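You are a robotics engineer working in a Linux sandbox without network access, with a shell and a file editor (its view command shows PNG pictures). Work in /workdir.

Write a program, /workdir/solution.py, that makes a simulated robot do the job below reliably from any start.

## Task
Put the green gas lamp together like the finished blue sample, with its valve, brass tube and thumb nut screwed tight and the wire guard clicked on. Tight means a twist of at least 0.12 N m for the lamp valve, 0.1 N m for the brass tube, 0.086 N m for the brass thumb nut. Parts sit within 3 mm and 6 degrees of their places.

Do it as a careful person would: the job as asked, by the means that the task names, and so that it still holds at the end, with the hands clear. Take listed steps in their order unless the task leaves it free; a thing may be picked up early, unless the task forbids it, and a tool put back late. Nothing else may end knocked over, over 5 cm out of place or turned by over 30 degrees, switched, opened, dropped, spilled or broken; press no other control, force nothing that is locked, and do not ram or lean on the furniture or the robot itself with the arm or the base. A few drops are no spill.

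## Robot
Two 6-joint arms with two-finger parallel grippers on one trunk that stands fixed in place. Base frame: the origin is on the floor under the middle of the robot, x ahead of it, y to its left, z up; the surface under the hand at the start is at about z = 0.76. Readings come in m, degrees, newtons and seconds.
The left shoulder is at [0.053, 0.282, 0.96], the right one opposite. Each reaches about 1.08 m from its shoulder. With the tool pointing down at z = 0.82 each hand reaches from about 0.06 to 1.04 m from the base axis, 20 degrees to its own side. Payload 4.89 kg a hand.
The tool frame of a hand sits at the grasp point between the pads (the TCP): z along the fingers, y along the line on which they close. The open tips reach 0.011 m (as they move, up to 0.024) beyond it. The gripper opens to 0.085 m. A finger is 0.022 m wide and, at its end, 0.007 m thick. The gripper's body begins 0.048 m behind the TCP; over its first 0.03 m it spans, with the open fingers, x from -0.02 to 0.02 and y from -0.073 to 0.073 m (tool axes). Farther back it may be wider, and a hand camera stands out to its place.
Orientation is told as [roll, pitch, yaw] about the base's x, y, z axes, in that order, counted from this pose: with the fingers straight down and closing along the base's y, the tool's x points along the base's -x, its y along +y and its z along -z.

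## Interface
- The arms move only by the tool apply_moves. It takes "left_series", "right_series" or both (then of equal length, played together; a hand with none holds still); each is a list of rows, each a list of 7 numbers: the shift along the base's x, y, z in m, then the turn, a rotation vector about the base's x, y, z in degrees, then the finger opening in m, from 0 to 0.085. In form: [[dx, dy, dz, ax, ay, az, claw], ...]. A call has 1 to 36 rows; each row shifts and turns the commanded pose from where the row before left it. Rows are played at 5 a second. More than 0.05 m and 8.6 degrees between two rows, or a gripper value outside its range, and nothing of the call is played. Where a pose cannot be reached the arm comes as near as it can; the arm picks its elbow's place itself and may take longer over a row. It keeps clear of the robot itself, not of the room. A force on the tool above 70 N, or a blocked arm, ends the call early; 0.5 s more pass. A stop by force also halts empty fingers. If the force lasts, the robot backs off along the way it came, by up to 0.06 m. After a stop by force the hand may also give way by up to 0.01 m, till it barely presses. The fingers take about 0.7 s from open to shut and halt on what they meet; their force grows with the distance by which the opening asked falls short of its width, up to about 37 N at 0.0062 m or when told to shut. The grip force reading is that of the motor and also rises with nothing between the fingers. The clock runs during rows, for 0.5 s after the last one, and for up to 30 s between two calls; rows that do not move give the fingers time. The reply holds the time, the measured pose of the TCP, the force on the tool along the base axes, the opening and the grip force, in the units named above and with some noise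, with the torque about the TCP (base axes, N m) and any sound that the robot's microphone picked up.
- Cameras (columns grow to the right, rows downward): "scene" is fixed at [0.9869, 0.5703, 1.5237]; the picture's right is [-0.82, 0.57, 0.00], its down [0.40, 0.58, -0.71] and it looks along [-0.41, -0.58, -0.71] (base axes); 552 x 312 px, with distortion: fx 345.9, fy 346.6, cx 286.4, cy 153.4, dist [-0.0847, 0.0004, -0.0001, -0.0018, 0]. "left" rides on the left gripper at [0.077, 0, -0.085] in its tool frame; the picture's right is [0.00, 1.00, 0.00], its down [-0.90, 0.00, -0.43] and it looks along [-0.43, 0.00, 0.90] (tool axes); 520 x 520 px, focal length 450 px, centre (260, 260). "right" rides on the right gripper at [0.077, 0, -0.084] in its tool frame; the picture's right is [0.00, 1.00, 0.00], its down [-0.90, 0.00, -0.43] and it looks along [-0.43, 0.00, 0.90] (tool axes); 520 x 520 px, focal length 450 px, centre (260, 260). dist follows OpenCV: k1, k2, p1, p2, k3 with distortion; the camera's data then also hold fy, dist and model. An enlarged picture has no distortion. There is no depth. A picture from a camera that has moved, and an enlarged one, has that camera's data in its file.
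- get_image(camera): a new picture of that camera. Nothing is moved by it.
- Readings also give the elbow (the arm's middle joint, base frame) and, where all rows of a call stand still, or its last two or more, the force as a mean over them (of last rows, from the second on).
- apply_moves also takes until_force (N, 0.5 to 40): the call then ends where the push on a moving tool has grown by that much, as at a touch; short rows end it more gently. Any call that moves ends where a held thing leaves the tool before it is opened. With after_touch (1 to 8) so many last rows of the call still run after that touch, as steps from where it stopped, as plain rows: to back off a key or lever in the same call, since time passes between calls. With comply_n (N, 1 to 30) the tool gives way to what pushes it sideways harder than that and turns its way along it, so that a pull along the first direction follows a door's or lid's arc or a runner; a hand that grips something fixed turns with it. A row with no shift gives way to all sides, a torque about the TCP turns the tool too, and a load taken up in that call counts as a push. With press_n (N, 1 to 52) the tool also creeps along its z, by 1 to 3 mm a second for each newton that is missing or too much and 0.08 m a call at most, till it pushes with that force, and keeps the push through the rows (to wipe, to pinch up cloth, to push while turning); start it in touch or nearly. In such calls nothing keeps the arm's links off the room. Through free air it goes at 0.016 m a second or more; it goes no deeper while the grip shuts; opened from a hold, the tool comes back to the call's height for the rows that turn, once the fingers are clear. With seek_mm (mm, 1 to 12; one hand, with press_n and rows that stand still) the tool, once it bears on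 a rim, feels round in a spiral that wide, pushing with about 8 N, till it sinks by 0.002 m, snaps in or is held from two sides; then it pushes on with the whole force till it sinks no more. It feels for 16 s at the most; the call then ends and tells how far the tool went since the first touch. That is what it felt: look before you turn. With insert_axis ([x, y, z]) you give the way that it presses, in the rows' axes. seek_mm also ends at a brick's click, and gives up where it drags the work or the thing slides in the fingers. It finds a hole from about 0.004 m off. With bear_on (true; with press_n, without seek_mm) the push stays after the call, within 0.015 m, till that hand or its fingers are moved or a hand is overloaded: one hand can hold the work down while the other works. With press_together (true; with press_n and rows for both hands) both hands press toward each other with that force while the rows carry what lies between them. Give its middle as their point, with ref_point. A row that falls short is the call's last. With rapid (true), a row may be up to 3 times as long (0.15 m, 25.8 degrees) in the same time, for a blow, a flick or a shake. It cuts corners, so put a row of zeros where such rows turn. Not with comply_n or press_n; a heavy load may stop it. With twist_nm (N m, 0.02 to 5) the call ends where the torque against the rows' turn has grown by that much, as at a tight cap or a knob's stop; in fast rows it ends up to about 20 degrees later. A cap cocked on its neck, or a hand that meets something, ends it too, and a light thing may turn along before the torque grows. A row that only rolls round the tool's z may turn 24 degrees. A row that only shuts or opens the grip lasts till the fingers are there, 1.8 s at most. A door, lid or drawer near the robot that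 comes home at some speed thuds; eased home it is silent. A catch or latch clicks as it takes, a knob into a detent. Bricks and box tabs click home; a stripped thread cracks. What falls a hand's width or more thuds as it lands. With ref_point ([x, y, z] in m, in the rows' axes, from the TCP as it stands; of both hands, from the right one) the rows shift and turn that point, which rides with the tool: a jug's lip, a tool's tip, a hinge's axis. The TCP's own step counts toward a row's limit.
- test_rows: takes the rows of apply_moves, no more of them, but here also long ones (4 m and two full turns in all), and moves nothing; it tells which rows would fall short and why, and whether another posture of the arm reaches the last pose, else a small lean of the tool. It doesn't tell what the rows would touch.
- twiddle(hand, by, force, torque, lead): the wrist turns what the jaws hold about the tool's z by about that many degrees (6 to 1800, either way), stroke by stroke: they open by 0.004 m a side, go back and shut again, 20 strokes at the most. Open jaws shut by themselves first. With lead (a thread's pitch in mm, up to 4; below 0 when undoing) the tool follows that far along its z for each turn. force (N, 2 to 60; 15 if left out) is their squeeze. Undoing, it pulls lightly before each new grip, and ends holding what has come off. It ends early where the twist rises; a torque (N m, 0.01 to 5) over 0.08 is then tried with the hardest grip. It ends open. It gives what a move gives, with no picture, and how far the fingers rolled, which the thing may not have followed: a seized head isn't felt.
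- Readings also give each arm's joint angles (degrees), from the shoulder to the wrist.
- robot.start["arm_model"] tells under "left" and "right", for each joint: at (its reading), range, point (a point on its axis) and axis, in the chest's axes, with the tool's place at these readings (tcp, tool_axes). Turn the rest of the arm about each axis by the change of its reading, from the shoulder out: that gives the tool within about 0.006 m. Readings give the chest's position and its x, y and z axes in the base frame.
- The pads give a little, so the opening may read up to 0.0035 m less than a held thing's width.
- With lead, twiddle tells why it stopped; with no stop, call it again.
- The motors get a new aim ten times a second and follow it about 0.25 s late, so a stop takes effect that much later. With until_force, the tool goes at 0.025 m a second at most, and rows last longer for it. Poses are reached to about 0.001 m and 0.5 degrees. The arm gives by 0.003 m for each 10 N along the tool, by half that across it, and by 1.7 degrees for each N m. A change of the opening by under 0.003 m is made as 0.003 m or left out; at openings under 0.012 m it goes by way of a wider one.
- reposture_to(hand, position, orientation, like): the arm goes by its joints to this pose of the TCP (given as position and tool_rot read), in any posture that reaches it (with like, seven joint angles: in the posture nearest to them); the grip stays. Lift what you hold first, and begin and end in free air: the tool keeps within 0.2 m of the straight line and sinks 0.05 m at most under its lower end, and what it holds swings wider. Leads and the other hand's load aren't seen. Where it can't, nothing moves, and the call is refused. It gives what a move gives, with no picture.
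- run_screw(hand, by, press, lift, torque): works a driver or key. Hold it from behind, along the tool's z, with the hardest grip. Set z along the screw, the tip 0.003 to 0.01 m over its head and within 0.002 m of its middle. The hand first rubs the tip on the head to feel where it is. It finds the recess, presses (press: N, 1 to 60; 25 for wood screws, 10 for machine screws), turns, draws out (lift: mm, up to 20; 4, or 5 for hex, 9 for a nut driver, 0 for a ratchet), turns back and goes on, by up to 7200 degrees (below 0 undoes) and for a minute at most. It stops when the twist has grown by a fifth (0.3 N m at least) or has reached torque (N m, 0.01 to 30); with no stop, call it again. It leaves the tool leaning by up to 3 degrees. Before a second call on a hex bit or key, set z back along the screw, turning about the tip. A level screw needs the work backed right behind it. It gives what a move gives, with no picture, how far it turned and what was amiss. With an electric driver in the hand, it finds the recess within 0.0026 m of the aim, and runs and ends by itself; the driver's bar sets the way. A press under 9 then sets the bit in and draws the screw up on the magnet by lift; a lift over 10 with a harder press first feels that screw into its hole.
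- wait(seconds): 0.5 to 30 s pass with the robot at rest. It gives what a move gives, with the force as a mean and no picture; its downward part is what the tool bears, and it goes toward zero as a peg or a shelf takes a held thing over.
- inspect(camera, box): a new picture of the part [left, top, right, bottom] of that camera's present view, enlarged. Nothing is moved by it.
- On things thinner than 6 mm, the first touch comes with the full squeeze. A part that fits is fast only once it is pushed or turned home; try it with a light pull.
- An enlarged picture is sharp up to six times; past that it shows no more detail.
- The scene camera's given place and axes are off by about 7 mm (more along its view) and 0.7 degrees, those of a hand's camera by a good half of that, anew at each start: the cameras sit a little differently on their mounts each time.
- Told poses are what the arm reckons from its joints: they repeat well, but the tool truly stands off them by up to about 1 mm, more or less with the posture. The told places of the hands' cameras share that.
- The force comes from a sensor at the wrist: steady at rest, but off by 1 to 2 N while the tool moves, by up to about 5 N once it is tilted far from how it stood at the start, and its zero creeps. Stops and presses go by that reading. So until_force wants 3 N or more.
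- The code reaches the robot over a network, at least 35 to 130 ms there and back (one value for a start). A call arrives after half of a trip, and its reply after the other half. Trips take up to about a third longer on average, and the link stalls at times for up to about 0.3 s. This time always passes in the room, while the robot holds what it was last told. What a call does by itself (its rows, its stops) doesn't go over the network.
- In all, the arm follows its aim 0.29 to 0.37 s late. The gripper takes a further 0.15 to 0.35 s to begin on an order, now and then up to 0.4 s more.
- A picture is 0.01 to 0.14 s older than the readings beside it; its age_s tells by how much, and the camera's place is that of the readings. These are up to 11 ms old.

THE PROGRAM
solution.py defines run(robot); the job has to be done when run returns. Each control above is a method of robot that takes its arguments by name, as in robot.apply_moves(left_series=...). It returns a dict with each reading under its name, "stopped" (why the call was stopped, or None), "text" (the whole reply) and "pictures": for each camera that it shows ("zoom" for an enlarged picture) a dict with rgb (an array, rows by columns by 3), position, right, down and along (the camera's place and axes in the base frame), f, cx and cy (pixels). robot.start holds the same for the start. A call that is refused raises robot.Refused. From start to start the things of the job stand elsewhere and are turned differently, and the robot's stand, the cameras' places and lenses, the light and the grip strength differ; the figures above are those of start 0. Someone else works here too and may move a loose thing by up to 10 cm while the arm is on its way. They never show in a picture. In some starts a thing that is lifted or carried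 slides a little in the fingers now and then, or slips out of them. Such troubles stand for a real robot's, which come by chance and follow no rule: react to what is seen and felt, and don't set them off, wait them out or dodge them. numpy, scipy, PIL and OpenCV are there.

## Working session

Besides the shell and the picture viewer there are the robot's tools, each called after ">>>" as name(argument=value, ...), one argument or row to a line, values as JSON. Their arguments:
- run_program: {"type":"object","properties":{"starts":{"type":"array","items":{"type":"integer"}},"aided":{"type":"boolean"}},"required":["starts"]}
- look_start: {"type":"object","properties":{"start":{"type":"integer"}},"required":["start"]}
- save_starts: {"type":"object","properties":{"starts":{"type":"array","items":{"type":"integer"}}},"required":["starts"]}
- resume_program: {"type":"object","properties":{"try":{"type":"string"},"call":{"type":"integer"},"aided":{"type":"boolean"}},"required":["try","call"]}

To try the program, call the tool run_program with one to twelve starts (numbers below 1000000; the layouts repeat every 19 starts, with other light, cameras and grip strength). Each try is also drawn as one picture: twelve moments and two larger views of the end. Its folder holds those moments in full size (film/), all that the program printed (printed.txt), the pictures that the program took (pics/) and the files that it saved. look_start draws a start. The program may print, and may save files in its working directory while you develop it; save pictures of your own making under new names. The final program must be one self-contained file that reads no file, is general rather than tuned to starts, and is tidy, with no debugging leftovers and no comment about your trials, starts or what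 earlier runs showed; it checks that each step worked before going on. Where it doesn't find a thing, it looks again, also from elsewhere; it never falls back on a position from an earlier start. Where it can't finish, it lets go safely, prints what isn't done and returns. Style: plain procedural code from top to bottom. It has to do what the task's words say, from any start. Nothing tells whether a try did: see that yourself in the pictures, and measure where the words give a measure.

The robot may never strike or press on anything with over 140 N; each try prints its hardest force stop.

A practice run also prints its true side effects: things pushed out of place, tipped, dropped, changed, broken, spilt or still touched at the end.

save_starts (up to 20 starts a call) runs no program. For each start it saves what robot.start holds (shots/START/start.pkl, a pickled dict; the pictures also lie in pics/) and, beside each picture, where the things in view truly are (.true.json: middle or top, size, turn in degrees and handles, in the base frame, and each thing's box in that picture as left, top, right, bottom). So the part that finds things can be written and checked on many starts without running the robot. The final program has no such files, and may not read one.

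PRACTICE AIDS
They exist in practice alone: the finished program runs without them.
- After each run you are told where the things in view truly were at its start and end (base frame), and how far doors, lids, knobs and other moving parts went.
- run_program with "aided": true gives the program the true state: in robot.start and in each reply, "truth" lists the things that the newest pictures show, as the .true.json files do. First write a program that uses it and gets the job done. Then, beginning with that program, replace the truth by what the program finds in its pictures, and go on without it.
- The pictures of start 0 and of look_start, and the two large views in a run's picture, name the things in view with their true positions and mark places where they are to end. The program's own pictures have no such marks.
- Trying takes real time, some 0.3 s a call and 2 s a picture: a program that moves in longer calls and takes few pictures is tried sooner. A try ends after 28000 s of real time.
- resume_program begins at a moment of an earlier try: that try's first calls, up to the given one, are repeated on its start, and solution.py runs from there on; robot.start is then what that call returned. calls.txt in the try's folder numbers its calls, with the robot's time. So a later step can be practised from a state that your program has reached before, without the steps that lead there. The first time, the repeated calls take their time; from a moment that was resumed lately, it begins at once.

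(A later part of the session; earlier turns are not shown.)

```bash
cd /workdir; cat src/55_find* src/60_handle*
```

```text
# ---------------------------------------------------------------- finding things on the table

def hues_of(view):
    """The picture in the terms of the paints: zero is the wood, the commonest warm colour."""
    logs = np.log(cv2.GaussianBlur(view["rgb"], (0, 0), 0.7).astype(np.float32) + 8)
    hues = np.dstack([logs[..., 0] - logs[..., 1], logs[..., 2] - logs[..., 1], logs.mean(2)])
    warmth = hues[..., 0] - hues[..., 1]
    return hues - np.median(hues[np.abs(warmth - np.percentile(warmth, 85)) < 0.25], 0)


def stressed(hues):
    """Lightness counts less than colour, and not at all on wood, where the shadows lie."""
    weight = 0.45 * np.clip(np.hypot(hues[..., 0], hues[..., 1]) * 5 - 0.6, 0, 1)
    return np.stack([hues[..., 0], hues[..., 1], hues[..., 2] * weight], -1).astype(np.float32)


def seen_in(view, image, points):
    """The image's values at points of the room; NaN where they are out of sight."""
    pixels = project(view, points)
    return np.where(in_picture(pixels) & (sample(view["fingers"], pixels) < 0.5), sample(image, pixels), np.nan)


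def cells(step):
    """Points of the table's plane, as far as the arms can come."""
    return np.stack(np.meshgrid(np.arange(0.3, 1.16, step), np.arange(-0.8, 0.8, step), [TABLE], indexing="ij"), -1)[:, :, 0]


def find_table(views):
    """The table's near, far, right and left edge, from where the wood shows."""
    grid = cells(0.005)
    wood = np.zeros(grid.shape[:2], np.uint8)
    for view in views:
        wood |= seen_in(view, np.linalg.norm(view["hues"][..., :2], axis=2), grid) < 0.22
    wood = cv2.morphologyEx(cv2.medianBlur(wood, 5), cv2.MORPH_OPEN, np.ones((9, 9), np.uint8))
    count, labels = cv2.connectedComponents(wood)
    if count < 2:
        raise Setback("no table shows")
    top = grid[labels == np.bincount(labels[labels > 0]).argmax()]
    return top[:, 0].min(), top[:, 0].max(), top[:, 1].min(), top[:, 1].max()


def shape_of(name):
    return stacked(now.built) if name == "cartridge" else SHAPES[name]


def skin_of(shape):
    """Points all over a shape, and their paints."""
    points, paints = [], []
    for body in shape:
        for a, b in zip(body["profile"], body["profile"][1:]):
            for r, s in np.linspace(a, b, int(np.linalg.norm(b - a) / 0.0008) + 2):
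                around = np.linspace(0, 2 * np.pi, int(r * 8000) + 4)
                points.append(np.stack([r * np.cos(around), r * np.sin(around), s + 0 * around], 1) @ body["axes"].T + body["origin"])
                paints.append(np.tile(RIM if body["paint"] == CLEAR and a[1] == b[1] > 0 else body["paint"], (len(around), 1)))
    return np.vstack(points), stressed(np.vstack(paints))


def likeness(view, skin, pose, reach):
    """Paints the part into the view, up to reach pixels off. Gives the best likeness (0 to 1), the
    share of the part that is in sight, and the shift."""
    points = skin[0] @ pose[1].T + pose[0]
    pixels = np.round(project(view, points)).astype(int)
    if not in_picture(pixels, reach + 9 - BORDER).all():
        return 0.0, 0.0, np.zeros(2)
    corner, size = pixels.min(0) - 7, np.ptp(pixels, axis=0) + 15
    order = np.argsort(points @ -view["axes"][:, 2])
    painted = np.zeros((size[1], size[0], 3), np.float32)
    painted[tuple((pixels - corner)[order, ::-1].T)] = skin[1][order]
    near = cv2.dilate(painted.any(2).astype(np.float32), np.ones((15, 15), np.uint8))
    painted = cv2.GaussianBlur(painted, (0, 0), 1.0)
    x, y = corner + BORDER - reach
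    window = np.s_[y:y + size[1] + 2 * reach, x:x + size[0] + 2 * reach]
    free = view["free"][window]
    hues = view["padded"][window] * free[..., None]
    power = (painted ** 2).sum(2)
    both, own, theirs = (cv2.matchTemplate(a, b, cv2.TM_CCORR)
                         for a, b in ((hues, painted), (free, power), ((hues ** 2).sum(2), near)))
    scores = 2 * both / (own + theirs + 1e-3)
    best = np.unravel_index((scores * np.minimum(own / power.sum() + 0.4, 1)).argmax(), scores.shape)
    return scores[best], own[best] / power.sum(), np.array(best[::-1]) - reach


BORDER = 150
# Lying: the foot's height over the table (mm), the tilt, and the rolls (degrees).
LYING = dict(valve=(16, 90, (78, -78)), tube=(8.5, 90, (0,)), guard=(33.2, 97.3, (0,)), burner=(11, 90, (0,)),
             mantle=(9.5, 87, (0,)), glass=(25, 90, (0,)), nut=(10.9, 90, (0,)))


def rests(name):
    """The ways in which a part can rest on the table, with its middle over the origin."""
    yaws = dict(cartridge=range(0, 120, 8), sample=range(0, 120, 8), valve=range(0, 360, 20), guard=range(0, 90, 15))
    ways = [(0, turn(UP, yaw)) for yaw in yaws.get(name, [0])]
    if name in LYING:
        height, tilt, rolls = LYING[name]
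        headings = range(0, 180 if name in ("glass", "nut") else 360, 15 if name == "guard" else 20)
        ways += [(height, turn(UP, yaw) @ turn(EY, tilt) @ turn(UP, roll)) for roll in rolls for yaw in headings]
    return [(UP * (TABLE + height * MM) - axes[:, 2] * [1, 1, 0] * MIDDLE[name], axes) for height, axes in ways]


def open_up(view, things):
    """Notes the pixels that show the table, or something on it other than these things."""
    top, taken = np.zeros((2, 520, 520), np.float32)
    near, far, right, left = now.table
    blot(view, top, np.array([(x, y, TABLE) for x in (near + 0.006, far + 0.3) for y in (right + 0.006, left - 0.006)]))
    for name, pose in things.items():
        for points in hull_of(SHAPES[name], pose, 0.004):
            blot(view, taken, points)
    view["free"] = np.pad(top * (1 - taken) * (1 - view["fingers"]), BORDER)
    view["padded"] = np.pad(stressed(view["hues"]), ((BORDER, BORDER), (BORDER, BORDER), (0, 0)))


# Half the size of a thing's main patch of colour, and that patch's height over the table (mm).
PATCH = dict(sample=(50, 70), cartridge=(50, 70), valve=(17, 18), holder=(30, 8), tube=(11, 10), burner=(10, 10),
             mantle=(11, 17), glass=(30, 50), guard=(45, 28), hood=(35, 8), nut=(10, 8))


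def hints(view, name):
    """(strength, place, view) wherever a patch of about the thing's colour and size shows within reach."""
    paint, hues = stressed(np.array(SHAPES[name][0]["paint"])), view["padded"]
    alike = np.clip(hues @ paint / (paint @ paint), 0, 1) * (hues @ unit(paint) > 0.8 * np.linalg.norm(hues, axis=2))
    spread = PATCH[name][0] * MM * view["f"] / (view["at"][2] - TABLE) * 0.6
    alike = cv2.resize((alike * view["free"]).astype(np.float32), None, fx=0.5, fy=0.5, interpolation=cv2.INTER_AREA)
    blobs = cv2.GaussianBlur(alike, (0, 0), spread / 2) - cv2.GaussianBlur(alike, (0, 0), spread)
    for row, col in np.argwhere((blobs == cv2.dilate(blobs, np.ones((9, 9), np.uint8))) & (blobs > 0.02)):
        at = ray_to_plane(view, np.array([col, row]) * 2 + 0.5 - BORDER, UP * (TABLE + PATCH[name][1] * MM)) * [1, 1, 0]
        if min(gap(at, shoulder(hand)) for hand in SIDE) < 1.02:
            yield blobs[row, col], at, view


def rated(views, view, skin, name, pose):
    """(score, name, pose) after a fit to one view's edges; the score draws on all views."""
    match = 0.7
    if name in ORDER:
        pose, match = refine([view], name, pose, slack_of(name, pose), level_frame(pose), (4, 3, 2, 2))
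    scores, shares = np.array([likeness(other, skin, pose, 12)[:2] for other in views]).T
    return 0.7 * scores @ shares ** 2 / ((shares ** 2).sum() + 0.1) + 0.3 * match, name, pose


def candidates(views, name):
    """(score, name, pose) for the places where the thing might be."""
    skin, tried, found = skin_of(shape_of(name)), [], []
    for _, at, view in sorted((hint for view in views for hint in hints(view, name)), key=lambda hint: -hint[0]):
        if len(tried) >= (12 if name in ORDER else 3) or any(gap(at, other) < PATCH[name][0] * MM / 2 + 0.004 for other in tried):
            continue
        tried.append(at)
        trials = [(*likeness(view, skin, shifted(way, at), 8 + PATCH[name][0] // 2), shifted(way, at)) for way in rests(name)]
        for lying in (False, True):
            good = [trial for trial in trials if trial[0] > 0.4 and is_lying(trial[3]) == lying]
            if good:
                _, _, shift, pose = max(good, key=lambda trial: trial[0] * min(trial[1] + 0.4, 1))
                middle = middle_of(name, pose)
                pose = shifted(pose, ray_to_plane(view, project(view, middle) + shift, middle) - middle)
                found.append(rated(views, view, skin, name, pose))
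    return found


def locate(views, wanted):
    """The poses of the wanted things that show. The big and plain ones go first and are then left out."""
    things = {}
    for group in (["sample"], ["cartridge"], ["hood", "valve"], ["holder", "tube", "nut", "mantle"], ["burner", "guard", "glass"]):
        for view in views:
            open_up(view, things)
        found = [entry for name in group if name in wanted for entry in candidates(views, name)]
        for score, name, pose in sorted(found, key=lambda entry: -entry[0]):
            middle = middle_of(name, pose)
            taken = any(gap(middle, post) < post[2] + 0.003 for other in things for post in posts_of(other, things[other]))
            if score > 0.62 and name not in things and not taken and inset(middle) > 0:
                things[name] = pose
        if "cartridge" in things:
            things.update({name: shifted(things["cartridge"], UP * SEAT[name]) for name in now.built})
    return things


def find_clutter(views, things):
    """Posts for whatever else stands on the table: columns that no view looks through."""
    grid = cells(0.015)
    columns = grid.reshape(-1, 1, 3) + UP * np.arange(0.004, 0.25, 0.01)[:, None]
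    odd = []
    for view in views:
        open_up(view, things)
        strange = (np.hypot(view["hues"][..., 0], view["hues"][..., 1]) > 0.25) | (view["hues"][..., 2] < -0.6)
        strange = cv2.morphologyEx(strange.astype(np.float32), cv2.MORPH_CLOSE, np.ones((9, 9), np.uint8))
        free = view["free"][BORDER:-BORDER, BORDER:-BORDER] > 0
        odd.append(seen_in(view, np.where(free, strange, np.nan).astype(np.float32), columns))
    filled = ~(np.array(odd) < 0.5).any(0) & (np.array(odd) > 0.5).any(0)
    levels = np.cumprod(filled, 1).sum(1).reshape(grid.shape[:2]).astype(np.uint8)
    levels = np.minimum(levels, np.maximum(cv2.medianBlur(levels, 3), 1))
    known = np.array([post for name, pose in things.items() for post in posts_of(name, pose)] + [(9, 9, 0, 0)])
    places, heights = grid[levels > 0], levels[levels > 0] * 0.01
    return [(*at[:2], 0.012, TABLE + height) for at, height, apart in zip(places, heights, distances(places, known))
            if apart > 0.02 and inset(at) > 0.02 and min(gap(at, shoulder(hand)) for hand in SIDE) < 1.05]


# ---------------------------------------------------------------- ways to take hold of a part
# A grasp is (width, the part's pose in the tool frame).

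# Standing: width, and height of the finger tips over the part's foot (mm).
TOP_GRIPS = dict(cartridge=(10.4, 97.3), valve=(32, 10), holder=(56.3, 5), tube=(17, 12.5), burner=(22, 2.5),
                 mantle=(20.7, 5), glass=(50, 48), guard=(17.8, 86), hood=(22, 11.5), nut=(21.7, 2.5))
# Lying: width, the pads' least distance from the foot, their depth under the axis (mm), and the
# range of the hand's slant toward the part's top (degrees).
SIDE_GRIPS = dict(valve=[(45.5, 3, 13, -40, 55)], tube=[(17, 3, 6, -40, 55)], burner=[(22, 2, 6, -40, 30)],
                  mantle=[(20.7, 3, 7, -40, 55)], glass=[(50, 15, 15, -40, 40)], nut=[(21.7, 2, 8.5, -40, 30)],
                  guard=[(17.8, 86, 16, 20, 55), (64, 2, 16, -40, 30)])
FRAIL = ("mantle", "glass")
PAD = 0.011  # half a pad's width
SPARE = 0.014  # by how much the fingers open wider than the part


def top_grasps(name, pose, leans=(0,)):
    size, height = np.array(TOP_GRIPS[name]) * MM
    yaws = np.arange(-180, 180, 15)
    if name == "valve":
        yaws = np.degrees(np.arctan2(pose[1][1, 0], pose[1][0, 0])) + np.array([0, 15, -15, 180, 165, 195])
    for lean in leans:
        for yaw in yaws:
            axes = tool_axes(yaw, lean)
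            tip = pose[0] + UP * height
            if lean:
                lower = axes[:, 0] * -np.sign(axes[2, 0])
                tip = tip + unit(lower * [1, 1, 0]) * min(0.3 * size, 0.006) - lower * PAD
            yield size, compose(invert((tip - axes[:, 2] * tip_length(size), axes)), pose)


def side_grasps(name, pose, slants):
    along = pose[1][:, 2]
    across = unit(cross(UP, along))
    over = cross(along, across)
    aside = across * np.sign(across @ pose[1][:, 0]) * 0.0068 if name == "valve" else 0
    for slant in slants:
        sine, cosine = np.sin(np.radians(slant)), np.cos(np.radians(slant))
        z = -along * sine - over * cosine
        for size, start, depth, least, most in SIDE_GRIPS.get(name, []):
            tip = pose[0] + aside + along * (start * MM + PAD * cosine) + over * (PAD * abs(sine) - depth * MM)
            for y in (across, -across) if least <= slant <= most else ():
                at = tip - z * tip_length(size * MM), np.stack([cross(y, z), y, z], 1)
                yield size * MM, compose(invert(at), pose)


def any_grasps(name, pose):
    if is_lying(pose):
        return side_grasps(name, pose, (-40, -20, 0, 20, 30, 40, 50))
    return top_grasps(name, pose, (0, 10, 20, 30))


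def tool_for(pose, held):
    """Where the tool is when the part that it holds is at pose."""
    return compose(pose, invert(held))


def backed(pose, by):
    return shifted(pose, -pose[1][:, 2] * by)


def strain(hand, pose):
    """A small cost (as m of room) for postures near the joints' ends."""
    joints = joints_for(hand, pose)
    spare = np.minimum(joints - LIMITS[:, 0], LIMITS[:, 1] - joints)
    return 0.004 * np.exp(-spare / 20).sum() + 2e-5 * abs(joints[5])


def sight(hand, pose, point, around):
    """The least room (m) between the posts and the camera's line of sight to a point."""
    eye = compose(pose, now.mount[hand])[0]
    return distances(point + np.linspace(0.15, 1, 10)[:, None] * (eye - point), around).min()


def ease_of(hand, grasp, pose, around):
    """How easily a hand comes to a part at pose or leaves it there, as m of room; None if it can't."""
    at, room = tool_for(pose, grasp[1]), 0.02
    for other in (at, backed(at, 0.07), shifted(at, UP * 0.04)):
        room = min(room, clearance(hand, other, grasp[0] + SPARE, around))
        if room < 0.005:
            return None
    seen = sight(hand, shifted(backed(at, 0.06), -at[1][:, 0] * 0.04), at[0] + at[1][:, 2] * 0.015, around)
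    return (room - strain(hand, at) - 0.3 * max(0.02 - seen, 0) - 0.006 * np.hypot(*at[1][:2, 2])
            + now.chance.uniform(0, 0.003 * min(now.setbacks, 3)))


def ranked(grasps, pose, around):
    """(ease, hand, grasp) for all that have room, the best first."""
    found = [(ease_of(hand, grasp, pose, around), hand, grasp) for grasp in grasps for hand in SIDE]
    return sorted((entry for entry in found if entry[0] is not None), key=lambda entry: -entry[0])


# ---------------------------------------------------------------- looking closely

def level_frame(pose):
    """Axes along and across a lying part, and up."""
    along = unit(pose[1][:, 2] * [1, 1, 0]) if is_lying(pose) else EX
    return np.stack([along, cross(UP, along), UP], 1)


def slack_of(name, pose):
    """How a part that rests on the table can be off, in its level frame."""
    keyed = 8 * (name in ("valve", "guard"))
    return (3, 3, 0.3, keyed, 0.5, 5) if is_lying(pose) else (3, 3, 0.3, 0, 0, keyed)


def fit_resting(view, name, pose, radius):
    """The pose of a part that is within radius of pose and at its height, and how well it matches."""
    start, _ = slide(view, name, pose, radius)
    found, match = refine([view], name, start, slack_of(name, pose), level_frame(pose))
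    return shifted(found, UP * (middle_of(name, pose) - middle_of(name, found))[2]), match


def measure(hand, name, pose, radius=0.01):
    """The exact pose of a part that is near pose, from an enlarged picture."""
    if name == "cartridge":
        return measure(hand, "nipple", pose, radius)
    view = close_view(hand, name, pose, radius)
    found, match = fit_resting(view, name, pose, radius)
    if is_lying(pose) and name in ("valve", "tube", "burner", "mantle", "nut"):
        reverse, rival = fit_resting(view, name, compose(found, (UP * 2 * MIDDLE[name], turn(EX, 180))), radius)
        if rival > match + 0.04:
            found, match = reverse, rival
    if match < (0.35 if name in now.built else 0.5):
        raise Setback(f"the {name} doesn't show where it was")
    return found


def look_pose(hand, pose, opening, load=None):
    """The pose shifted so that the camera looks more nearly along the fingers at what is under them."""
    around = posts()
    for by in (0.055, 0.04, 0.02):
        aside = shifted(pose, -pose[1][:, 0] * by)
        if min(clearance(hand, between(pose, aside, share), opening, around, load) for share in (0.5, 1)) > 0.006:
            return aside
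    return pose


def holds(hand):
    return width(hand) > now.claw[hand] + 0.0015


def check_hold(hand):
    """Measures how the part sits in the fingers; gives how far it has moved in them, in m and degrees."""
    name, held = now.load[hand]
    if not holds(hand):
        raise Setback(f"the {name} has left the fingers")
    expected = compose(tool(hand), held)
    view = close_view(hand, name, expected, 0.008)
    keyed = 6 * (name in ("valve", "guard"))
    spin = (0.7, 1.5, keyed) if abs(held[1][2, 2]) > 0.98 else (3, 3, 3)
    start, _ = slide(view, name, expected, 0.006, unit(middle_of(name, expected) - view["at"]))
    pose, match = refine([view], name, start, (1.5, 1, 0.3, *spin), view["tool"][1], prior=expected)
    if np.linalg.norm(middle_of(name, pose) - middle_of(name, expected)) > 1.8 * MM or match < 0.5:
        pose, match = refine([view], name, start, (4, 1.5, 6, 2, 8, max(spin[2], 1)), view["tool"][1],
                             (3, 2, 1.5, 1, 0.6, 0.4, 0.3, 0.3), expected)
    if match < 0.4:
        return np.inf, np.inf
    now.load[hand] = name, compose(invert(view["tool"]), pose)
    return np.linalg.norm(middle_of(name, pose) - middle_of(name, expected)), tilt_of(compose(invert(expected), pose))


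# ---------------------------------------------------------------- picking up and setting down

def come_to(hand, name, at, back):
    """Brings the open fingers round a part, along the tool's axis."""
    glide(hand, line(now.aim[hand], backed(at, back), 0.02) + line(backed(at, back), backed(at, min(back, 0.04)), 0.01))
    if feel(hand, at, 5, 0.004) and np.linalg.norm(tool(hand)[0] - at[0]) > 2.5 * MM:
        raise Setback(f"the fingers met something on their way to the {name}")


def grip(hand, name, size):
    set_claw(hand, size - 0.005 if name in FRAIL else 0)
    if not -0.0035 < width(hand) - size < 0.002:
        raise Setback(f"the fingers shut to {width(hand) / MM:.0f} mm on the {name}")


def pick(hand, name, grasp):
    size, held = grasp
    back, planned = 0.07 if name in ("glass", "guard") else 0.06, now.things[name]
    travel(hand, look_pose(hand, backed(tool_for(planned, held), back), size + SPARE), size + SPARE)
    pose = now.things[name] = measure(hand, name, planned)
    if pose[1][:, 2] @ planned[1][:, 2] < 0.9:
        raise Setback(f"the {name} lies another way than it seemed to")
    come_to(hand, name, tool_for(pose, held), back)
    grip(hand, name, size)
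    place, axes = compose(invert(tool(hand)), pose)
    now.load[hand], now.taken = (name, (np.array([place[0], held[0][1], place[2]]), axes)), now.things.pop(name)
    move(hand, shifted(now.aim[hand], UP * (0.009 if name == "cartridge" else 0.03)), 0.006)


def let_go(hand, back=0.06):
    now.load[hand] = None
    set_claw(hand, width(hand) + SPARE)
    move(hand, backed(now.aim[hand], back), 0.012)


def set_down(hand, pose):
    name = now.load[hand][0]
    if name == "cartridge":
        move(hand, shifted(tool_for(pose, now.load[hand][1]), UP * 0.009), 0.008)
    else:
        travel(hand, shifted(tool_for(pose, now.load[hand][1]), UP * 0.03))
        check_hold(hand)
        move(hand, shifted(tool_for(pose, now.load[hand][1]), UP * 0.014), 0.008)
    if not feel(hand, shifted(tool_for(pose, now.load[hand][1]), -UP * 0.01), 4, 0.0012):
        raise Setback(f"the {name} didn't touch the table")
    now.things[name] = pose
    let_go(hand)
    now.things[name] = measure(hand, name, pose)
```

```bash
cd /workdir; cat src/70_survey* src/75_plan*
```

```text
# ---------------------------------------------------------------- the survey and the cameras' calibration

def survey():
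    """Looks over the table from above with both hands, and from more places while something is missing."""
    wanted = ["sample", "cartridge"] + [name for name in ORDER if name not in now.built]
    views = []
    for attempt in range(3):
        for hand in sorted(SIDE, key=lambda hand: now.parked[hand]):
            for x, y in ((0.7, 0.12), (0.66, 0.33)):
                dx, dy, yaw = now.chance.uniform(-1, 1, 3) * [0.05, 0.08, 25] * (attempt + now.setbacks > 1 or attempt > 0)
                travel(hand, (np.array([x + dx, SIDE[hand] * y + dy, 1.15]), tool_axes(yaw, 6)), 0.085)
                views.append(wide_view(hand))
                views[-1]["hues"] = hues_of(views[-1])
        now.table = find_table(views)
        things = locate(views, wanted)
        missing = [name for name in wanted[1:] if name not in things]
        if not missing:
            break
    now.things, now.clutter = things, find_clutter(views, things)
    if missing:
        raise Setback("not found: " + ", ".join(missing))


def touch_table(hand):
    """Finds the table's height in this arm's own reckoning."""
    grid, around = cells(0.02).reshape(-1, 3), posts()
    grid = grid[[inset(at) > 0.04 for at in grid]]
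    merits = np.minimum(distances(grid, around), 0.06) - 0.1 * np.hypot(grid[:, 0] - 0.72, grid[:, 1] - 0.1 * SIDE[hand])
    poses = ((at + UP * tip_length(0.02), tool_axes(yaw)) for at in grid[np.argsort(-merits)] for yaw in (0, 45, -45))
    pose = next((pose for pose in poses if all(clearance(hand, backed(pose, by), 0.02, around) > 0.02 for by in (0, 0.04))), None)
    if pose is None:
        raise Setback("no free place on the table")
    travel(hand, backed(pose, 0.04), 0.02)
    if not feel(hand, backed(pose, -0.02), 3.5, 0.002):
        raise Setback("the fingers didn't touch the table")
    move(hand, backed(now.aim[hand], 0.004))
    feel(hand, backed(now.aim[hand], -0.008), 3.5, 0.0005)
    now.rise[hand] += tool(hand)[0][2] - pose[0][2]
    now.aim[hand] = tool(hand)
    move(hand, backed(pose, 0.05))


# From where a hand looks at a part to calibrate its camera: offset (m) and yaw.
LOOKS = [(0, 0, 0.19, 0), (0, 0, 0.07, 0), (0, 0, 0.07, 80), (0, 0, 0.19, 80), (0, 0.06, 0.13, 0), (-0.045, 0, 0.11, 0),
         (0.06, 0, 0.11, 0), (0, -0.06, 0.13, 0), (0, 0, 0.19, -80), (0, 0, 0.07, -80)]


def looks_at(hand, name):
    at, around = middle_of(name, now.things[name]), posts(name)
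    poses = [(now.things[name][0] + offset, tool_axes(yaw)) for *offset, yaw in LOOKS]
    return [pose for pose in poses if clearance(hand, pose, 0.085, around) > 0.018 and sight(hand, pose, at, around) > 0.012]


def sighting(view, name, pose, radius):
    """The part's middle in the camera's own axes, with its distance taken from its size; None if it doesn't match."""
    ray = unit(middle_of(name, pose) - view["at"])
    starts = [slide(view, name, shifted(pose, ray * depth), radius, ray) for depth in np.linspace(-0.6, 0.6, 7) * radius]
    start = max(starts, key=lambda entry: entry[1])[0]
    found, match = refine([view], name, start, (3, 3, 6, 0, 0, 0), view["axes"], (1.5, 1.5, 1, 1, 0.6, 0.4, 0.3, 0.3))
    return (middle_of(name, found) - view["at"]) @ view["axes"] if match > 0.5 else None


def calibrate(hand):
    """Finds how the camera sits on the hand, from pictures of one standing part from many sides."""
    standing = [name for name in ("holder", "hood", "burner", "nut") if name in now.things and tilt_of(now.things[name]) < 20]
    if not standing:
        raise Setback("no part stands where the cameras can be calibrated on it")
    touch_table(hand)
    name = max(standing, key=lambda name: len(looks_at(hand, name)) + now.chance.uniform(0, 3 * now.setbacks))
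    first, height, sights = now.mount[hand], middle_of(name, now.things[name])[2], []

    def mount_for(guess):
        return compose(first, (guess[:3], Rotation.from_rotvec(guess[3:6]).as_matrix()))

    def errors(guess):
        found = [guess[:3] / 0.04, guess[3:6] / 0.07]
        for at, seen in sights:
            eye, axes = compose(at, mount_for(guess))
            local = (np.append(guess[6:], height) - eye) @ axes
            found.append(np.append(local[:2] - seen[:2] * local[2] / seen[2], 0.04 * (local[2] - seen[2])) / MM)
        return np.concatenate(found)

    guess = np.r_[np.zeros(6), now.things[name][0][:2]]
    for pose in looks_at(hand, name):
        travel(hand, pose, 0.085)
        radius = 0.016 if len(sights) < 4 else 0.008
        view = close_view(hand, name, now.things[name], radius)
        seen = sighting(view, name, now.things[name], radius)
        if seen is not None:
            sights.append((view["tool"], seen))
            guess = least_squares(errors, guess, x_scale=MM, loss="soft_l1", f_scale=0.3).x
            now.mount[hand], now.things[name] = mount_for(guess), (np.append(guess[6:], TABLE), np.eye(3))
    if len(sights) < 6 or np.abs(errors(guess)[6:]).mean() > 0.3:
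        now.mount[hand] = first
        raise Setback(f"the {hand} camera's pictures of the {name} don't agree")
    now.calibrated[hand] = True


# ---------------------------------------------------------------- arranging the parts on the table

STAND = 0.095  # the radius that the cartridge's feet take up


def loose_parts():
    return [name for name in ORDER if name in now.things and name not in now.built]


def lamp_before(name):
    """Posts for the lamp at the work spot, as it will be when this part's turn comes."""
    parts = ["cartridge"] + ORDER[:ORDER.index(name)]
    return [post for part in parts for post in posts_of(part, (now.spot + UP * SEAT[part], now.things["cartridge"][1]))]


def lane_to(spot):
    """Posts for the room that the cartridge needs on its way to spot."""
    start, axes = now.things["cartridge"]
    low = np.array([post for post in posts_of("cartridge", (start, axes)) if post[3] < TABLE + 0.03])
    steps = np.linspace(0, spot - start, int(gap(spot, start) / 0.012) + 1)[1:]
    return np.vstack([low + [*step[:2], 0, 0] for step in steps] + [(*spot[:2], STAND, TABLE)])


def room_beside(found, lane):
    """The least level distance between two sets of posts."""
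    found = np.array(found)
    return (distances(np.c_[found[:, :2], np.zeros(len(found))], lane) - found[:, 2]).min()


def in_the_way(spot):
    lane = lane_to(spot)
    return [name for name in loose_parts() if room_beside(posts_of(name, now.things[name]), lane) < 0.005]


def choose_spot():
    """Where to build the lamp: both hands reach down on it there, and little has to be cleared away."""
    start, fixed = now.things["cartridge"][0], posts("cartridge", *ORDER)
    fixed, best = fixed[(fixed[:, 3] > TABLE + 0.015) | (fixed[:, 0] > 2)], None
    for spot in [start] + [at for at in cells(0.01).reshape(-1, 3) if inset(at) > 0.07 and abs(at[1]) < 0.2 and at[0] < 0.85]:
        if min(joints_for(hand, (spot + UP * 0.35, tool_axes(0)))[2] for hand in SIDE) < LIMITS[2, 0] + 2:
            continue
        cost = 0.5 * len(in_the_way(spot)) + 60 * max(0.135 - distances(spot[None] + UP * 0.05, fixed)[0], 0)
        if spot is not start:
            cost += 1 + 3 * gap(spot, start) + 20 * max(0.1 - inset(spot), 0) + 300 * max(0.008 - room_beside(fixed, lane_to(spot)), 0)
        if best is None or cost < best[0]:
            best = cost, spot
    if best is None:
        raise Setback("no place to build the lamp")
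    return best[1]


def free_spots(name, near):
    """(cost, place) for some places where the part can be put down, well apart from one another."""
    size = max(r for r, _ in STEPS[name]) * MM + 0.012 * (name == "valve")
    grid = cells(0.015).reshape(-1, 3)
    grid = grid[[inset(at) > size + 0.02 and abs(at[1]) < 0.5 and min(gap(at, shoulder(hand)) for hand in SIDE) < 0.87 for at in grid]]
    room = distances(grid, np.vstack([posts(name), lane_to(now.spot)])) - size
    costs = 0.3 * np.maximum(0.06 - room, 0) + 0.02 * np.hypot(*(grid - near).T[:2]) + 0.1 * np.maximum(0.07 - np.array([inset(at) for at in grid]), 0)
    chosen = []
    for index in np.argsort(costs):
        if room[index] > 0.012 and len(chosen) < 16 and all(gap(grid[index], at) > 0.05 for _, at in chosen):
            chosen.append((costs[index], grid[index]))
    return chosen


def is_handy(name, pose):
    """Whether the part can be taken on from there: straight down if it stands, to be stood up if it lies."""
    grasps = side_grasps(name, pose, (30, 40)) if is_lying(pose) else top_grasps(name, pose)
    around = np.vstack([posts(name, "cartridge"), lamp_before(name)])
    return any((ease_of(hand, grasp, pose, around) or 0) > 0.004 for grasp in grasps for hand in SIDE)


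def best_move(name, pose, options):
    """(hand, grasp, new pose) that leaves the part standing, or else lying a better way; None if there is none."""
    around = posts(name)
    barred = np.vstack([around, lane_to(now.spot)])
    for height, axes in [(0, np.eye(3))] + ([(pose[0][2] - TABLE, pose[1])] if is_lying(pose) else []):
        plans = []
        usable = [option for option in options if (axes @ option[2][1][1].T)[2, 2] < -0.2][:12]
        for cost, spot in free_spots(name, middle_of(name, pose)):
            for yaw in range(0, 360, 30):
                turned = turn(UP, yaw) @ axes
                target = spot + UP * height - turned[:, 2] * [1, 1, 0] * MIDDLE[name], turned
                if room_beside(posts_of(name, target), barred) < 0.008:
                    continue
                for ease, hand, grasp in usable:
                    there = ease_of(hand, grasp, target, around)
                    if there is not None:
                        plans.append((min(ease, there) + 0.3 * (ease + there) - cost, hand, grasp, target))
        refused = []
        for _, hand, grasp, target in sorted(plans, key=lambda plan: -plan[0]):
            if len(refused) < 40 and not any(target is other for other in refused):
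                if is_handy(name, target):
                    return hand, grasp, target
                refused.append(target)
    return None


def relocate(name):
    """Moves a part to a handy place or, where it is hemmed in, one of its neighbours."""
    middle = middle_of(name, now.things[name])
    for part in sorted(loose_parts(), key=lambda part: gap(middle_of(part, now.things[part]), middle))[:4]:
        pose = now.things[part]
        plan = best_move(part, pose, ranked(any_grasps(part, pose), pose, posts(part)))
        if plan:
            pick(plan[0], part, plan[1])
            set_down(plan[0], plan[2])
            return
    raise Setback(f"no way to move the {name}")


def bring_cartridge():
    now.spot = choose_spot()
    for _ in range(10):
        if in_the_way(now.spot):
            relocate(in_the_way(now.spot)[0])
    if in_the_way(now.spot):
        raise Setback("the cartridge's way doesn't get clear")
    pose, around = now.things["cartridge"], posts("cartridge")
    if gap(pose[0], now.spot) == 0:
        return
    target = now.spot, pose[1]
    for _, hand, grasp in ranked(any_grasps("cartridge", pose), pose, around):
        if all(ease_of(hand, grasp, between(pose, target, share), around) for share in (0.25, 0.5, 0.75, 1)):
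            pick(hand, "cartridge", grasp)
            set_down(hand, target)
            now.spot = now.things["cartridge"][0]
            return
    raise Setback("no way to carry the cartridge")


def make_room(name):
    """Moves a part away while that is easy, if the growing lamp would come to bar the way to it."""
    for _ in range(4):
        pose, around = now.things[name], np.vstack([posts("cartridge", *ORDER), lamp_before(name)])
        if any((ease_of(hand, grasp, pose, around) or 0) > 0.003 for grasp in any_grasps(name, pose) for hand in SIDE):
            return
        relocate(name)


def fetch(name):
    """Gets the part upright into a hand that points straight down; gives that hand."""
    for _ in range(6):
        pose = now.things[name]
        options = ranked(top_grasps(name, pose), pose, posts(name)) if tilt_of(pose) < 20 else []
        if options:
            pick(options[0][1], name, options[0][2])
            return options[0][1]
        relocate(name)
    raise Setback(f"the {name} doesn't come to stand where a hand can take it")
```

```bash
cd /workdir; cat src/80_mount* src/90_run*; cat dev/build.py dev/dbg.py dev/few.py
```

```text
# ---------------------------------------------------------------- mounting

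# What a part is aimed at, how far over its seat it clears the lamp, and how far over it it first touches (mm).
FITS = dict(valve=("nipple", 7, 4.5), holder=("neck", 9, 0), tube=("neck", 6, 4), burner=("tube", 9, 0),
            mantle=("burner", 10.5, 0), glass=("holder", 70, 0), guard=("holder", 78, 1.6), hood=("boss", 26, 0),
            nut=("stud", 6, 4.8))
# Threads: lead (mm), the most that they take (degrees), the twist asked for, and those to turn to at first and at last.
THREADS = dict(valve=(1.35, 1500, 0.12, 0.14, 0.17), tube=(1.3, 1500, 0.1, 0.13, 0.16), nut=(1.0, 2400, 0.086, 0.11, 0.12))
FIRST_TURN = 90


def seat_of(name):
    return now.things["cartridge"][0] + UP * SEAT[name], now.things["cartridge"][1]


def aim_at(hand, mark):
    """Measures where the lamp's axis is."""
    pose = seat_of(mark)
    by = (measure(hand, mark, pose, 0.006)[0] - pose[0]) * [1, 1, 0]
    now.things.update({name: shifted(now.things[name], by) for name in now.built})


def best_yaw(hand, poses_for):
    """The tool's axes at which all of poses_for(axes) have the most room."""
    around, options = posts(*now.built), []
    for yaw in range(-180, 180, 10):
        poses = poses_for(tool_axes(yaw))
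        rolls = [joints_for(hand, pose)[5] for pose in poses]
        room = min(clearance(hand, pose, width(hand) + SPARE, around) for pose in poses)
        if room > 0.004 and np.ptp(rolls) < 180:
            options.append((min(room, 0.03) - max(strain(hand, pose) for pose in poses) + now.chance.uniform(0, 0.003 * now.setbacks), yaw))
    if not options:
        raise Setback(f"the {hand} hand has no room over the lamp")
    return tool_axes(max(options)[1])


def screwed(pose, degrees):
    """The pose turned clockwise, seen from above."""
    return pose[0], turn(UP, -degrees) @ pose[1]


def ease_off(hand):
    """Takes a push back, so that the fingers don't drop when they open."""
    now.aim[hand] = tool(hand)
    push = now.reading[hand + "_ft_force"][2]
    if push > 3:
        play(hand, [shifted(now.aim[hand], UP * push * 0.3 * MM)] * 3)
        now.aim[hand] = tool(hand)


def put_on(name):
    """Sets the part on the lamp; a screw part is given its first turn."""
    hand = fetch(name)
    mark, clear, touch = FITS[name][0], FITS[name][1] * MM, FITS[name][2] * MM

    def tool_at(axes, height):
        return seat_of(name)[0] + UP * height - axes @ now.load[hand][1][0], axes

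    def poses_for(axes):
        hover = tool_at(axes, clear + 0.015)
        return [hover, shifted(hover, -axes[:, 0] * 0.055), tool_at(axes, 0), screwed(tool_at(axes, 0), FIRST_TURN * (name in THREADS))]

    axes = best_yaw(hand, poses_for)
    look = poses_for(axes)[1]
    while -1 < clearance(hand, look, width(hand), posts(), now.load[hand]) < 0.002 and look[0][2] < 1.15:
        look = shifted(look, UP * 0.004)
    travel(hand, look)
    aim_at(hand, mark)
    slid, tipped = check_hold(hand)
    if slid > 1.3 * MM or tipped > 2.5:
        raise Setback(f"the {name} has shifted in the fingers")
    move(hand, tool_at(axes, clear + 0.015))
    move(hand, tool_at(axes, clear + 0.004))
    touched = feel(hand, tool_at(axes, touch - 0.003), 4, 0.0015)
    off = tool(hand)[0][2] - tool_at(axes, touch)[0][2]
    if not (touched and holds(hand)) or off > (1.3 if name in THREADS else 2) * MM:
        raise Setback(f"the {name} didn't go into its place; it came to {off / MM:+.1f} mm")
    now.built.append(name)
    now.things[name] = seat_of(name)
    if name in THREADS:
        play(hand, line(now.aim[hand], screwed(now.aim[hand], FIRST_TURN), 1), press_n=5)
        ease_off(hand)
    at = compose(tool(hand), now.load[hand][1])
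    now.things[name] = np.append(seat_of(name)[0][:2], at[0][2]), at[1]
    let_go(hand, 0.05)
    look_over(hand, name)


def look_over(hand, name):
    """Makes sure by a picture that the part sits on the lamp."""
    mark = dict(valve="neck", guard="boss").get(name, name)
    pose = now.things[name]
    view = close_view(hand, mark, pose)
    found, match = refine([view], mark, pose, (1, 1, 2, 2, 2, 0), reaches=(2, 1.5, 1, 0.6, 0.4, 0.3))
    if match < 0.3 or np.linalg.norm(middle_of(mark, found) - middle_of(mark, pose)) > 0.003:
        raise Setback(f"the {name} doesn't show in its place on the lamp")


def take_on_lamp(name, tips):
    """Grips a part on the lamp, with the tool on the lamp's axis and the finger tips that far over the part's foot."""
    size = TOP_GRIPS[name][0] * MM
    hand = min(SIDE, key=lambda hand: now.parked[hand])

    def tool_at(axes):
        return now.things[name][0] + UP * (tips + tip_length(size)), axes

    def poses_for(axes):
        hover = backed(tool_at(axes), 0.05)
        return [hover, shifted(hover, -axes[:, 0] * 0.055), tool_at(axes), screwed(tool_at(axes), 60)]

    axes = best_yaw(hand, poses_for)
    travel(hand, poses_for(axes)[1], size + SPARE)
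    mark = dict(valve="neck", guard="boss").get(name, name)
    by = (measure(hand, mark, now.things[name], 0.005)[0] - now.things[name][0]) * [1, 1, 0]
    now.things.update({part: shifted(now.things[part], by) for part in now.built})
    come_to(hand, name, tool_at(axes), 0.05)
    grip(hand, name, size)
    return hand


def twist_of(hand):
    return call("wait", seconds=0.5)[hand + "_torque"][2]


def tighten(name):
    lead, most, asked, first, last = THREADS[name]
    tips = 0.0275 if name == "valve" else TOP_GRIPS[name][1] * MM
    hand = take_on_lamp(name, tips)
    over = tool(hand)[0][2] - now.things[name][0][2]
    rolled = 0
    while rolled < most:
        reading = call("twiddle", hand=hand, by=min(1800, max(most - rolled, 90)), force=15, torque=first, lead=lead)
        now.aim[hand], now.claw[hand] = tool(hand), width(hand)
        rolled += max(abs(reading.get("fingers rolled", 0)), 100)
        now.things[name] = shifted(now.things[name], UP * (max(tool(hand)[0][2] - over, seat_of(name)[0][2]) - now.things[name][0][2]))
        if reading["stopped"]:
            break
    pose = now.things[name][0] + UP * over, tool(hand)[1]
    if any(abs(joints_for(hand, screwed(pose, angle))[5]) > LIMITS[5, 1] for angle in range(10, 71, 10)):
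        move(hand, screwed(pose, -90))
    rest = twist_of(hand)
    grip(hand, name, TOP_GRIPS[name][0] * MM)
    twist = 0
    for _ in range(24):
        play(hand, [screwed(now.aim[hand], 2.5)] * 3, press_n=6)
        twist = max(twist, twist_of(hand) - rest)
        if twist > last - 0.005:
            break
    ease_off(hand)
    let_go(hand, 0.05)
    if twist < 1.2 * asked:
        raise Setback(f"the {name} only came to a twist of {twist:.2f} N m")
    now.things[name] = seat_of(name)[0], now.things[name][1]
    look_over(hand, name)


def click_on():
    hand = take_on_lamp("guard", TOP_GRIPS["guard"][1] * MM)
    for force in (12, 22, 32, 42, 52):
        play(hand, [now.aim[hand]] * 8, press_n=force)
        clicked = any(sound in now.reading["text"] for sound in ("snap", "click"))
        if clicked:
            break
    ease_off(hand)
    let_go(hand, 0.05)
    if not clicked:
        raise Setback("the guard didn't click")
    now.things["guard"] = seat_of("guard")[0], now.things["guard"][1]
    look_over(hand, "guard")


def mount(name):
    if name not in now.built:
        put_on(name)
    if name in THREADS:
        tighten(name)
    if name == "guard":
        click_on()


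# ---------------------------------------------------------------- the job

TRIES = 6


def retreat(hand):
    """Draws the hand back from whatever it is at; it lets go first unless it carries something."""
    now.aim[hand] = tool(hand)
    if now.load[hand] and not holds(hand):
        now.load[hand] = None
    if not now.load[hand] and holds(hand):
        set_claw(hand, width(hand) + SPARE)
    if now.load[hand] and now.load[hand][0] == "cartridge":
        feel(hand, shifted(now.aim[hand], -UP * 0.02), 4, 0.0012)
        now.things["cartridge"] = compose(tool(hand), now.load[hand][1])
        let_go(hand)
    way = UP if now.load[hand] else -now.aim[hand][1][:, 2]
    pose, around = now.aim[hand], posts()
    for _ in range(14):
        higher = shifted(pose, way * 0.01)
        if clearance(hand, pose, width(hand), around, now.load[hand]) > 0.01 and pose[0][2] > TABLE + 0.06:
            break
        pose = higher if joints_for(hand, higher)[2] > 5 else pose
    move(hand, pose, 0.006)


def empty_hands():
    """Brings the hands into the clear, and what they carry down onto the table."""
    for hand in SIDE:
        if now.parked[hand]:
            continue
        retreat(hand)
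        if now.load[hand]:
            name, held = now.load[hand]
            plan = best_move(name, now.taken, [(0.02, hand, (width(hand), held))])
            set_down(hand, plan[2] if plan else now.taken)


def persist(step, *arguments):
    """Does a step; after a setback it empties the hands, looks over the table anew and tries again."""
    for now.setbacks in range(TRIES):
        try:
            if now.setbacks:
                empty_hands()
            if now.setbacks and step is not survey:
                survey()
            return step(*arguments)
        except Setback as setback:
            print(f"Setback: {setback}.")
    raise Setback("too many setbacks")


def begin(robot):
    now.robot, now.reading, now.chance, now.setbacks = robot, robot.start, np.random.default_rng(0), 0
    now.things, now.clutter, now.built, now.table, now.spot = {}, [], ["cartridge"], (0.3, 1.2, -0.8, 0.8), None
    now.rise, now.load = dict.fromkeys(SIDE, 0.0), dict.fromkeys(SIDE)
    now.parked, now.calibrated = dict.fromkeys(SIDE, False), dict.fromkeys(SIDE, False)
    now.aim, now.claw, now.mount = {hand: tool(hand) for hand in SIDE}, dict.fromkeys(SIDE, 0.085), {}
    for hand in SIDE:
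        picture = robot.start["pictures"][hand]
        axes = Rotation.from_matrix(np.stack([picture["right"], picture["down"], picture["along"]], 1)).as_matrix()
        now.mount[hand] = compose(invert(tool(hand)), (np.array(picture["position"]), axes))


def run(robot):
    begin(robot)
    to_do = list(ORDER)
    try:
        persist(survey)
        for hand in sorted(SIDE, key=lambda hand: now.parked[hand]):
            persist(calibrate, hand)
        persist(survey)
        persist(bring_cartridge)
        for name in ORDER:
            persist(make_room, name)
        for name in ORDER:
            persist(mount, name)
            to_do.remove(name)
    except Setback as setback:
        print(f"Giving up: {setback}.")
    try:
        empty_hands()
        for hand in SIDE:
            if not now.parked[hand]:
                park(hand)
    except Setback as setback:
        print(f"The hands aren't put away: {setback}.")
    print("Not done: " + ", ".join(to_do) + "." if to_do else "The lamp is put together.")
"""build.py plain | dbg [stop=K] | resume RUNDIR K [stop=K]"""
import sys,glob,pickle,base64,py_compile,os
os.chdir('/workdir'); s=''.join(open(f).read() for f in sorted(glob.glob('src/*.py'))); a=sys.argv[1:]
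if a[0]!='plain':
    s+=open('dev/dbg.py').read()
    if a[0]=='resume':
        st,calls=pickle.load(open('%s/state%02d.pkl'%(a[1],int(a[2])),'rb'))
        s+='DBG.skip=%s; DBG.calls=%d; DBG.state=%r\n'%(a[2],calls,base64.b64encode(pickle.dumps(st)).decode()); print('resume at call',calls)
    for x in a:
        if x.startswith('stop='): s+='DBG.%s\n'%x
        if x.startswith('extra='): s+=open(x[6:]).read()
open('solution.py','w').write(s); py_compile.compile('solution.py',doraise=True); print(len(s.split('\n')),'lines')


# ---- DEBUG
import pickle, base64, time as _time, traceback
np.set_printoptions(precision=4,suppress=True,linewidth=200)
DBG=SimpleNamespace(calls=0,shot=0,step=0,truth={},f=None,skip=0,stop=None,state=None,t0=_time.time())
NAMES={'green gas cartridge':'cartridge','glass holder':'holder','clay burner':'burner','gas mantle':'mantle','lamp glass':'glass','green lamp hood':'hood','lamp valve':'valve','brass tube':'tube','wire guard':'guard','brass thumb nut':'nut','finished blue gas lamp':'sample'}
def log(*a):
    if DBG.f is None: DBG.f=open('log.txt','w')
    print('[%3d %6.1f]'%(DBG.calls,now.reading['t']),*a,file=DBG.f,flush=True)
class Proxy:
    def __init__(s,r): s.r=r; s.start=r.start; s.Refused=r.Refused
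    def __getattr__(s,k):
        def f(**a):
            DBG.calls+=1; r=getattr(s.r,k)(**a)
            for t in r.get('truth') or []: DBG.truth[NAMES.get(t['name'],t['name'])]=t
            if k in('apply_moves','twiddle'):
                ex=[l for l in r['text'].split('\n') if l and not l.startswith(('left','right','chest','t:'))]
                h=a.get('hand') or ('left' if 'left_series' in a else 'right')
                if ex or 'press_n' in a: log('    ',k,h[0],{q:v for q,v in a.items() if 'series' not in q and q!='hand'},r[h+'_position'],'yaw',r[h+'_tool_rot'][2],'F',r[h+'_ft_force'],'T',r[h+'_torque'],'w',r[h+'_grip_width'],' / '.join(ex).replace('the force on the tool changed by as much as was asked','TOUCH')[:(60 if 'as was asked' in r['text'] and 'heard' not in r['text'] else 400)])
                if k=='twiddle' and not getattr(DBG,'k',0): DBG.k=1; log([q for q in r if not q.startswith(('left','right'))])
            return r
        return f
def overlay(view,name,pose):
    DBG.shot+=1
    img=view['rgb'][:,:,::-1].copy()
    for p in edges_in(view,name,pose)[1]: cv2.circle(img,tuple(np.round(p*4).astype(int)),4,(0,255,255),-1,cv2.LINE_AA,2)
    for k in ('fingers','screened'):
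        cs,_=cv2.findContours(view[k].astype(np.uint8),cv2.RETR_LIST,cv2.CHAIN_APPROX_SIMPLE); cv2.drawContours(img,cs,-1,(255,0,255),1)
    cv2.imwrite('o%03d_%s.jpg'%(DBG.shot,name),img)
_refine=refine
def refine(views,name,pose,*a,**k):
    p,m=_refine(views,name,pose,*a,**k)
    if 'hues' not in views[0]:
        ref=(a[3] if len(a)>3 else k.get('prior')) or pose; overlay(views[0],name,p)
        t=DBG.truth.get(name); held=any(l and l[0]==name for l in now.load.values())
        log('   o%03d fit %s%s'%(DBG.shot,name,' HELD'*held),p[0],'d',((middle_of(name,p)-middle_of(name,ref))*1000).round(2),turn_between(ref[1],p[1]).round(1),'m %.2f'%m,('true %s tilt %s'%(t['centre'],t['tilt'])) if t else '')
    return p,m
def _trace(fn,fmt,after=None):
    g=globals()[fn]
    def w(*a,**k):
        if fmt: log(' ',fn,fmt(*a,**k))
        r=g(*a,**k)
        if after: log(' ',fn,'->',after(r,*a,**k))
        return r
    w.__name__=fn; globals()[fn]=w
_pp=lambda p:'%s tilt %.0f head %.0f'%(p[0].round(3),tilt_of(p),np.degrees(np.arctan2(p[1][1,2 if is_lying(p) else 0],p[1][0,2 if is_lying(p) else 0])))
_trace('pick',lambda h,n,g:'%s %s %s lean %.0f'%(h,n,_pp(now.things[n]),180-tilt_of(tool_for(now.things[n],g[1]))),lambda r,h,n,g:'w %.1f'%(width(h)*1000))
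_trace('set_down',lambda h,p:_pp(p))
_trace('check_hold',None,lambda r,h:'slid %.2f tipped %.1f off-axis %s'%(r[0]*1000,r[1],(now.load[h][1][0]*1000).round(2)))
_trace('choose_spot',None,lambda r:'%s from %s blocking %s'%(r,now.things['cartridge'][0],in_the_way(r)))
_trace('touch_table',None,lambda r,h:'%s rise %.2f'%(h,now.rise[h]*1000))
_trace('calibrate',None,lambda r,h:'%s %s %s'%(h,(now.mount[h][0]*1000).round(2),Rotation.from_matrix(now.mount[h][1]).as_rotvec(degrees=True).round(2)))
_trace('twist_of',None,lambda r,h:r)
_trace('tighten',lambda n:n); _trace('put_on',lambda n:n); _trace('empty_hands',lambda:'')
_feel=feel
def feel(hand,pose,force,step=0.002):
    r=_feel(hand,pose,force,step); log('    feel',r,'left',((tool(hand)[0]-pose[0])*1000).round(2)); return r
_locate=locate
def locate(views,wanted):
    th=_locate(views,wanted); DBG.ns=getattr(DBG,'ns',0)+1
    for i,v in enumerate(views): cv2.imwrite('s%d_%d.jpg'%(DBG.ns,i),v['rgb'][:,:,::-1])
    pickle.dump(([{k:v[k] for k in ('at','axes','f','centre','rgb','tool','opening')}|dict(fingers=v['fingers']>0) for v in views],wanted,list(now.built),dict(DBG.truth)),open('survey%d.pkl'%DBG.ns,'wb'))
    log('  table',np.array(now.table),' | '.join('%s %s%s'%(n,(middle_of(n,p)[:2]*1000).round().astype(int),' L'*int(is_lying(p))+(' err %.0f'%(gap(middle_of(n,p),DBG.truth[n]['centre'])*1000) if n in DBG.truth and n in ORDER else '')) for n,p in th.items()))
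    return th
_lsq=least_squares
def least_squares(f,x,**k):
    r=_lsq(f,x,**k); DBG.res=r.fun[6:].reshape(-1,3)/[1,1,.04]; DBG.x=r.x; return r
_trace('calibrate',None,lambda r,h:'shift %s rot %s res %s depth %s'%((DBG.x[:3]*1000).round(1),np.degrees(DBG.x[3:6]).round(2),np.abs(DBG.res[:,:2]).mean(0).round(2),DBG.res[:,2].round(1)))
_persist=persist
def persist(step,*a):
    DBG.step+=1
    if DBG.step<DBG.skip: return
    if DBG.step==DBG.skip:
        now.__dict__.update(pickle.loads(base64.b64decode(DBG.state)))
    pickle.dump(({k:v for k,v in now.__dict__.items() if k not in('robot','reading')},DBG.calls),open('state%02d.pkl'%DBG.step,'wb'))
    if DBG.stop and DBG.step>=DBG.stop: raise Setback('debug stop')
    log('STEP',DBG.step,step.__name__,a,'real %.0f'%(_time.time()-DBG.t0)); return _persist(step,*a)
_print=print
def print(*a,**k):
    _print(*a,**k)
    if 'file' not in k: log('PRINT',*a)
_run=run
def run(robot):
    try: _run(Proxy(robot))
    finally: log('END real %.0f'%(_time.time()-DBG.t0))
TRIES=2
```

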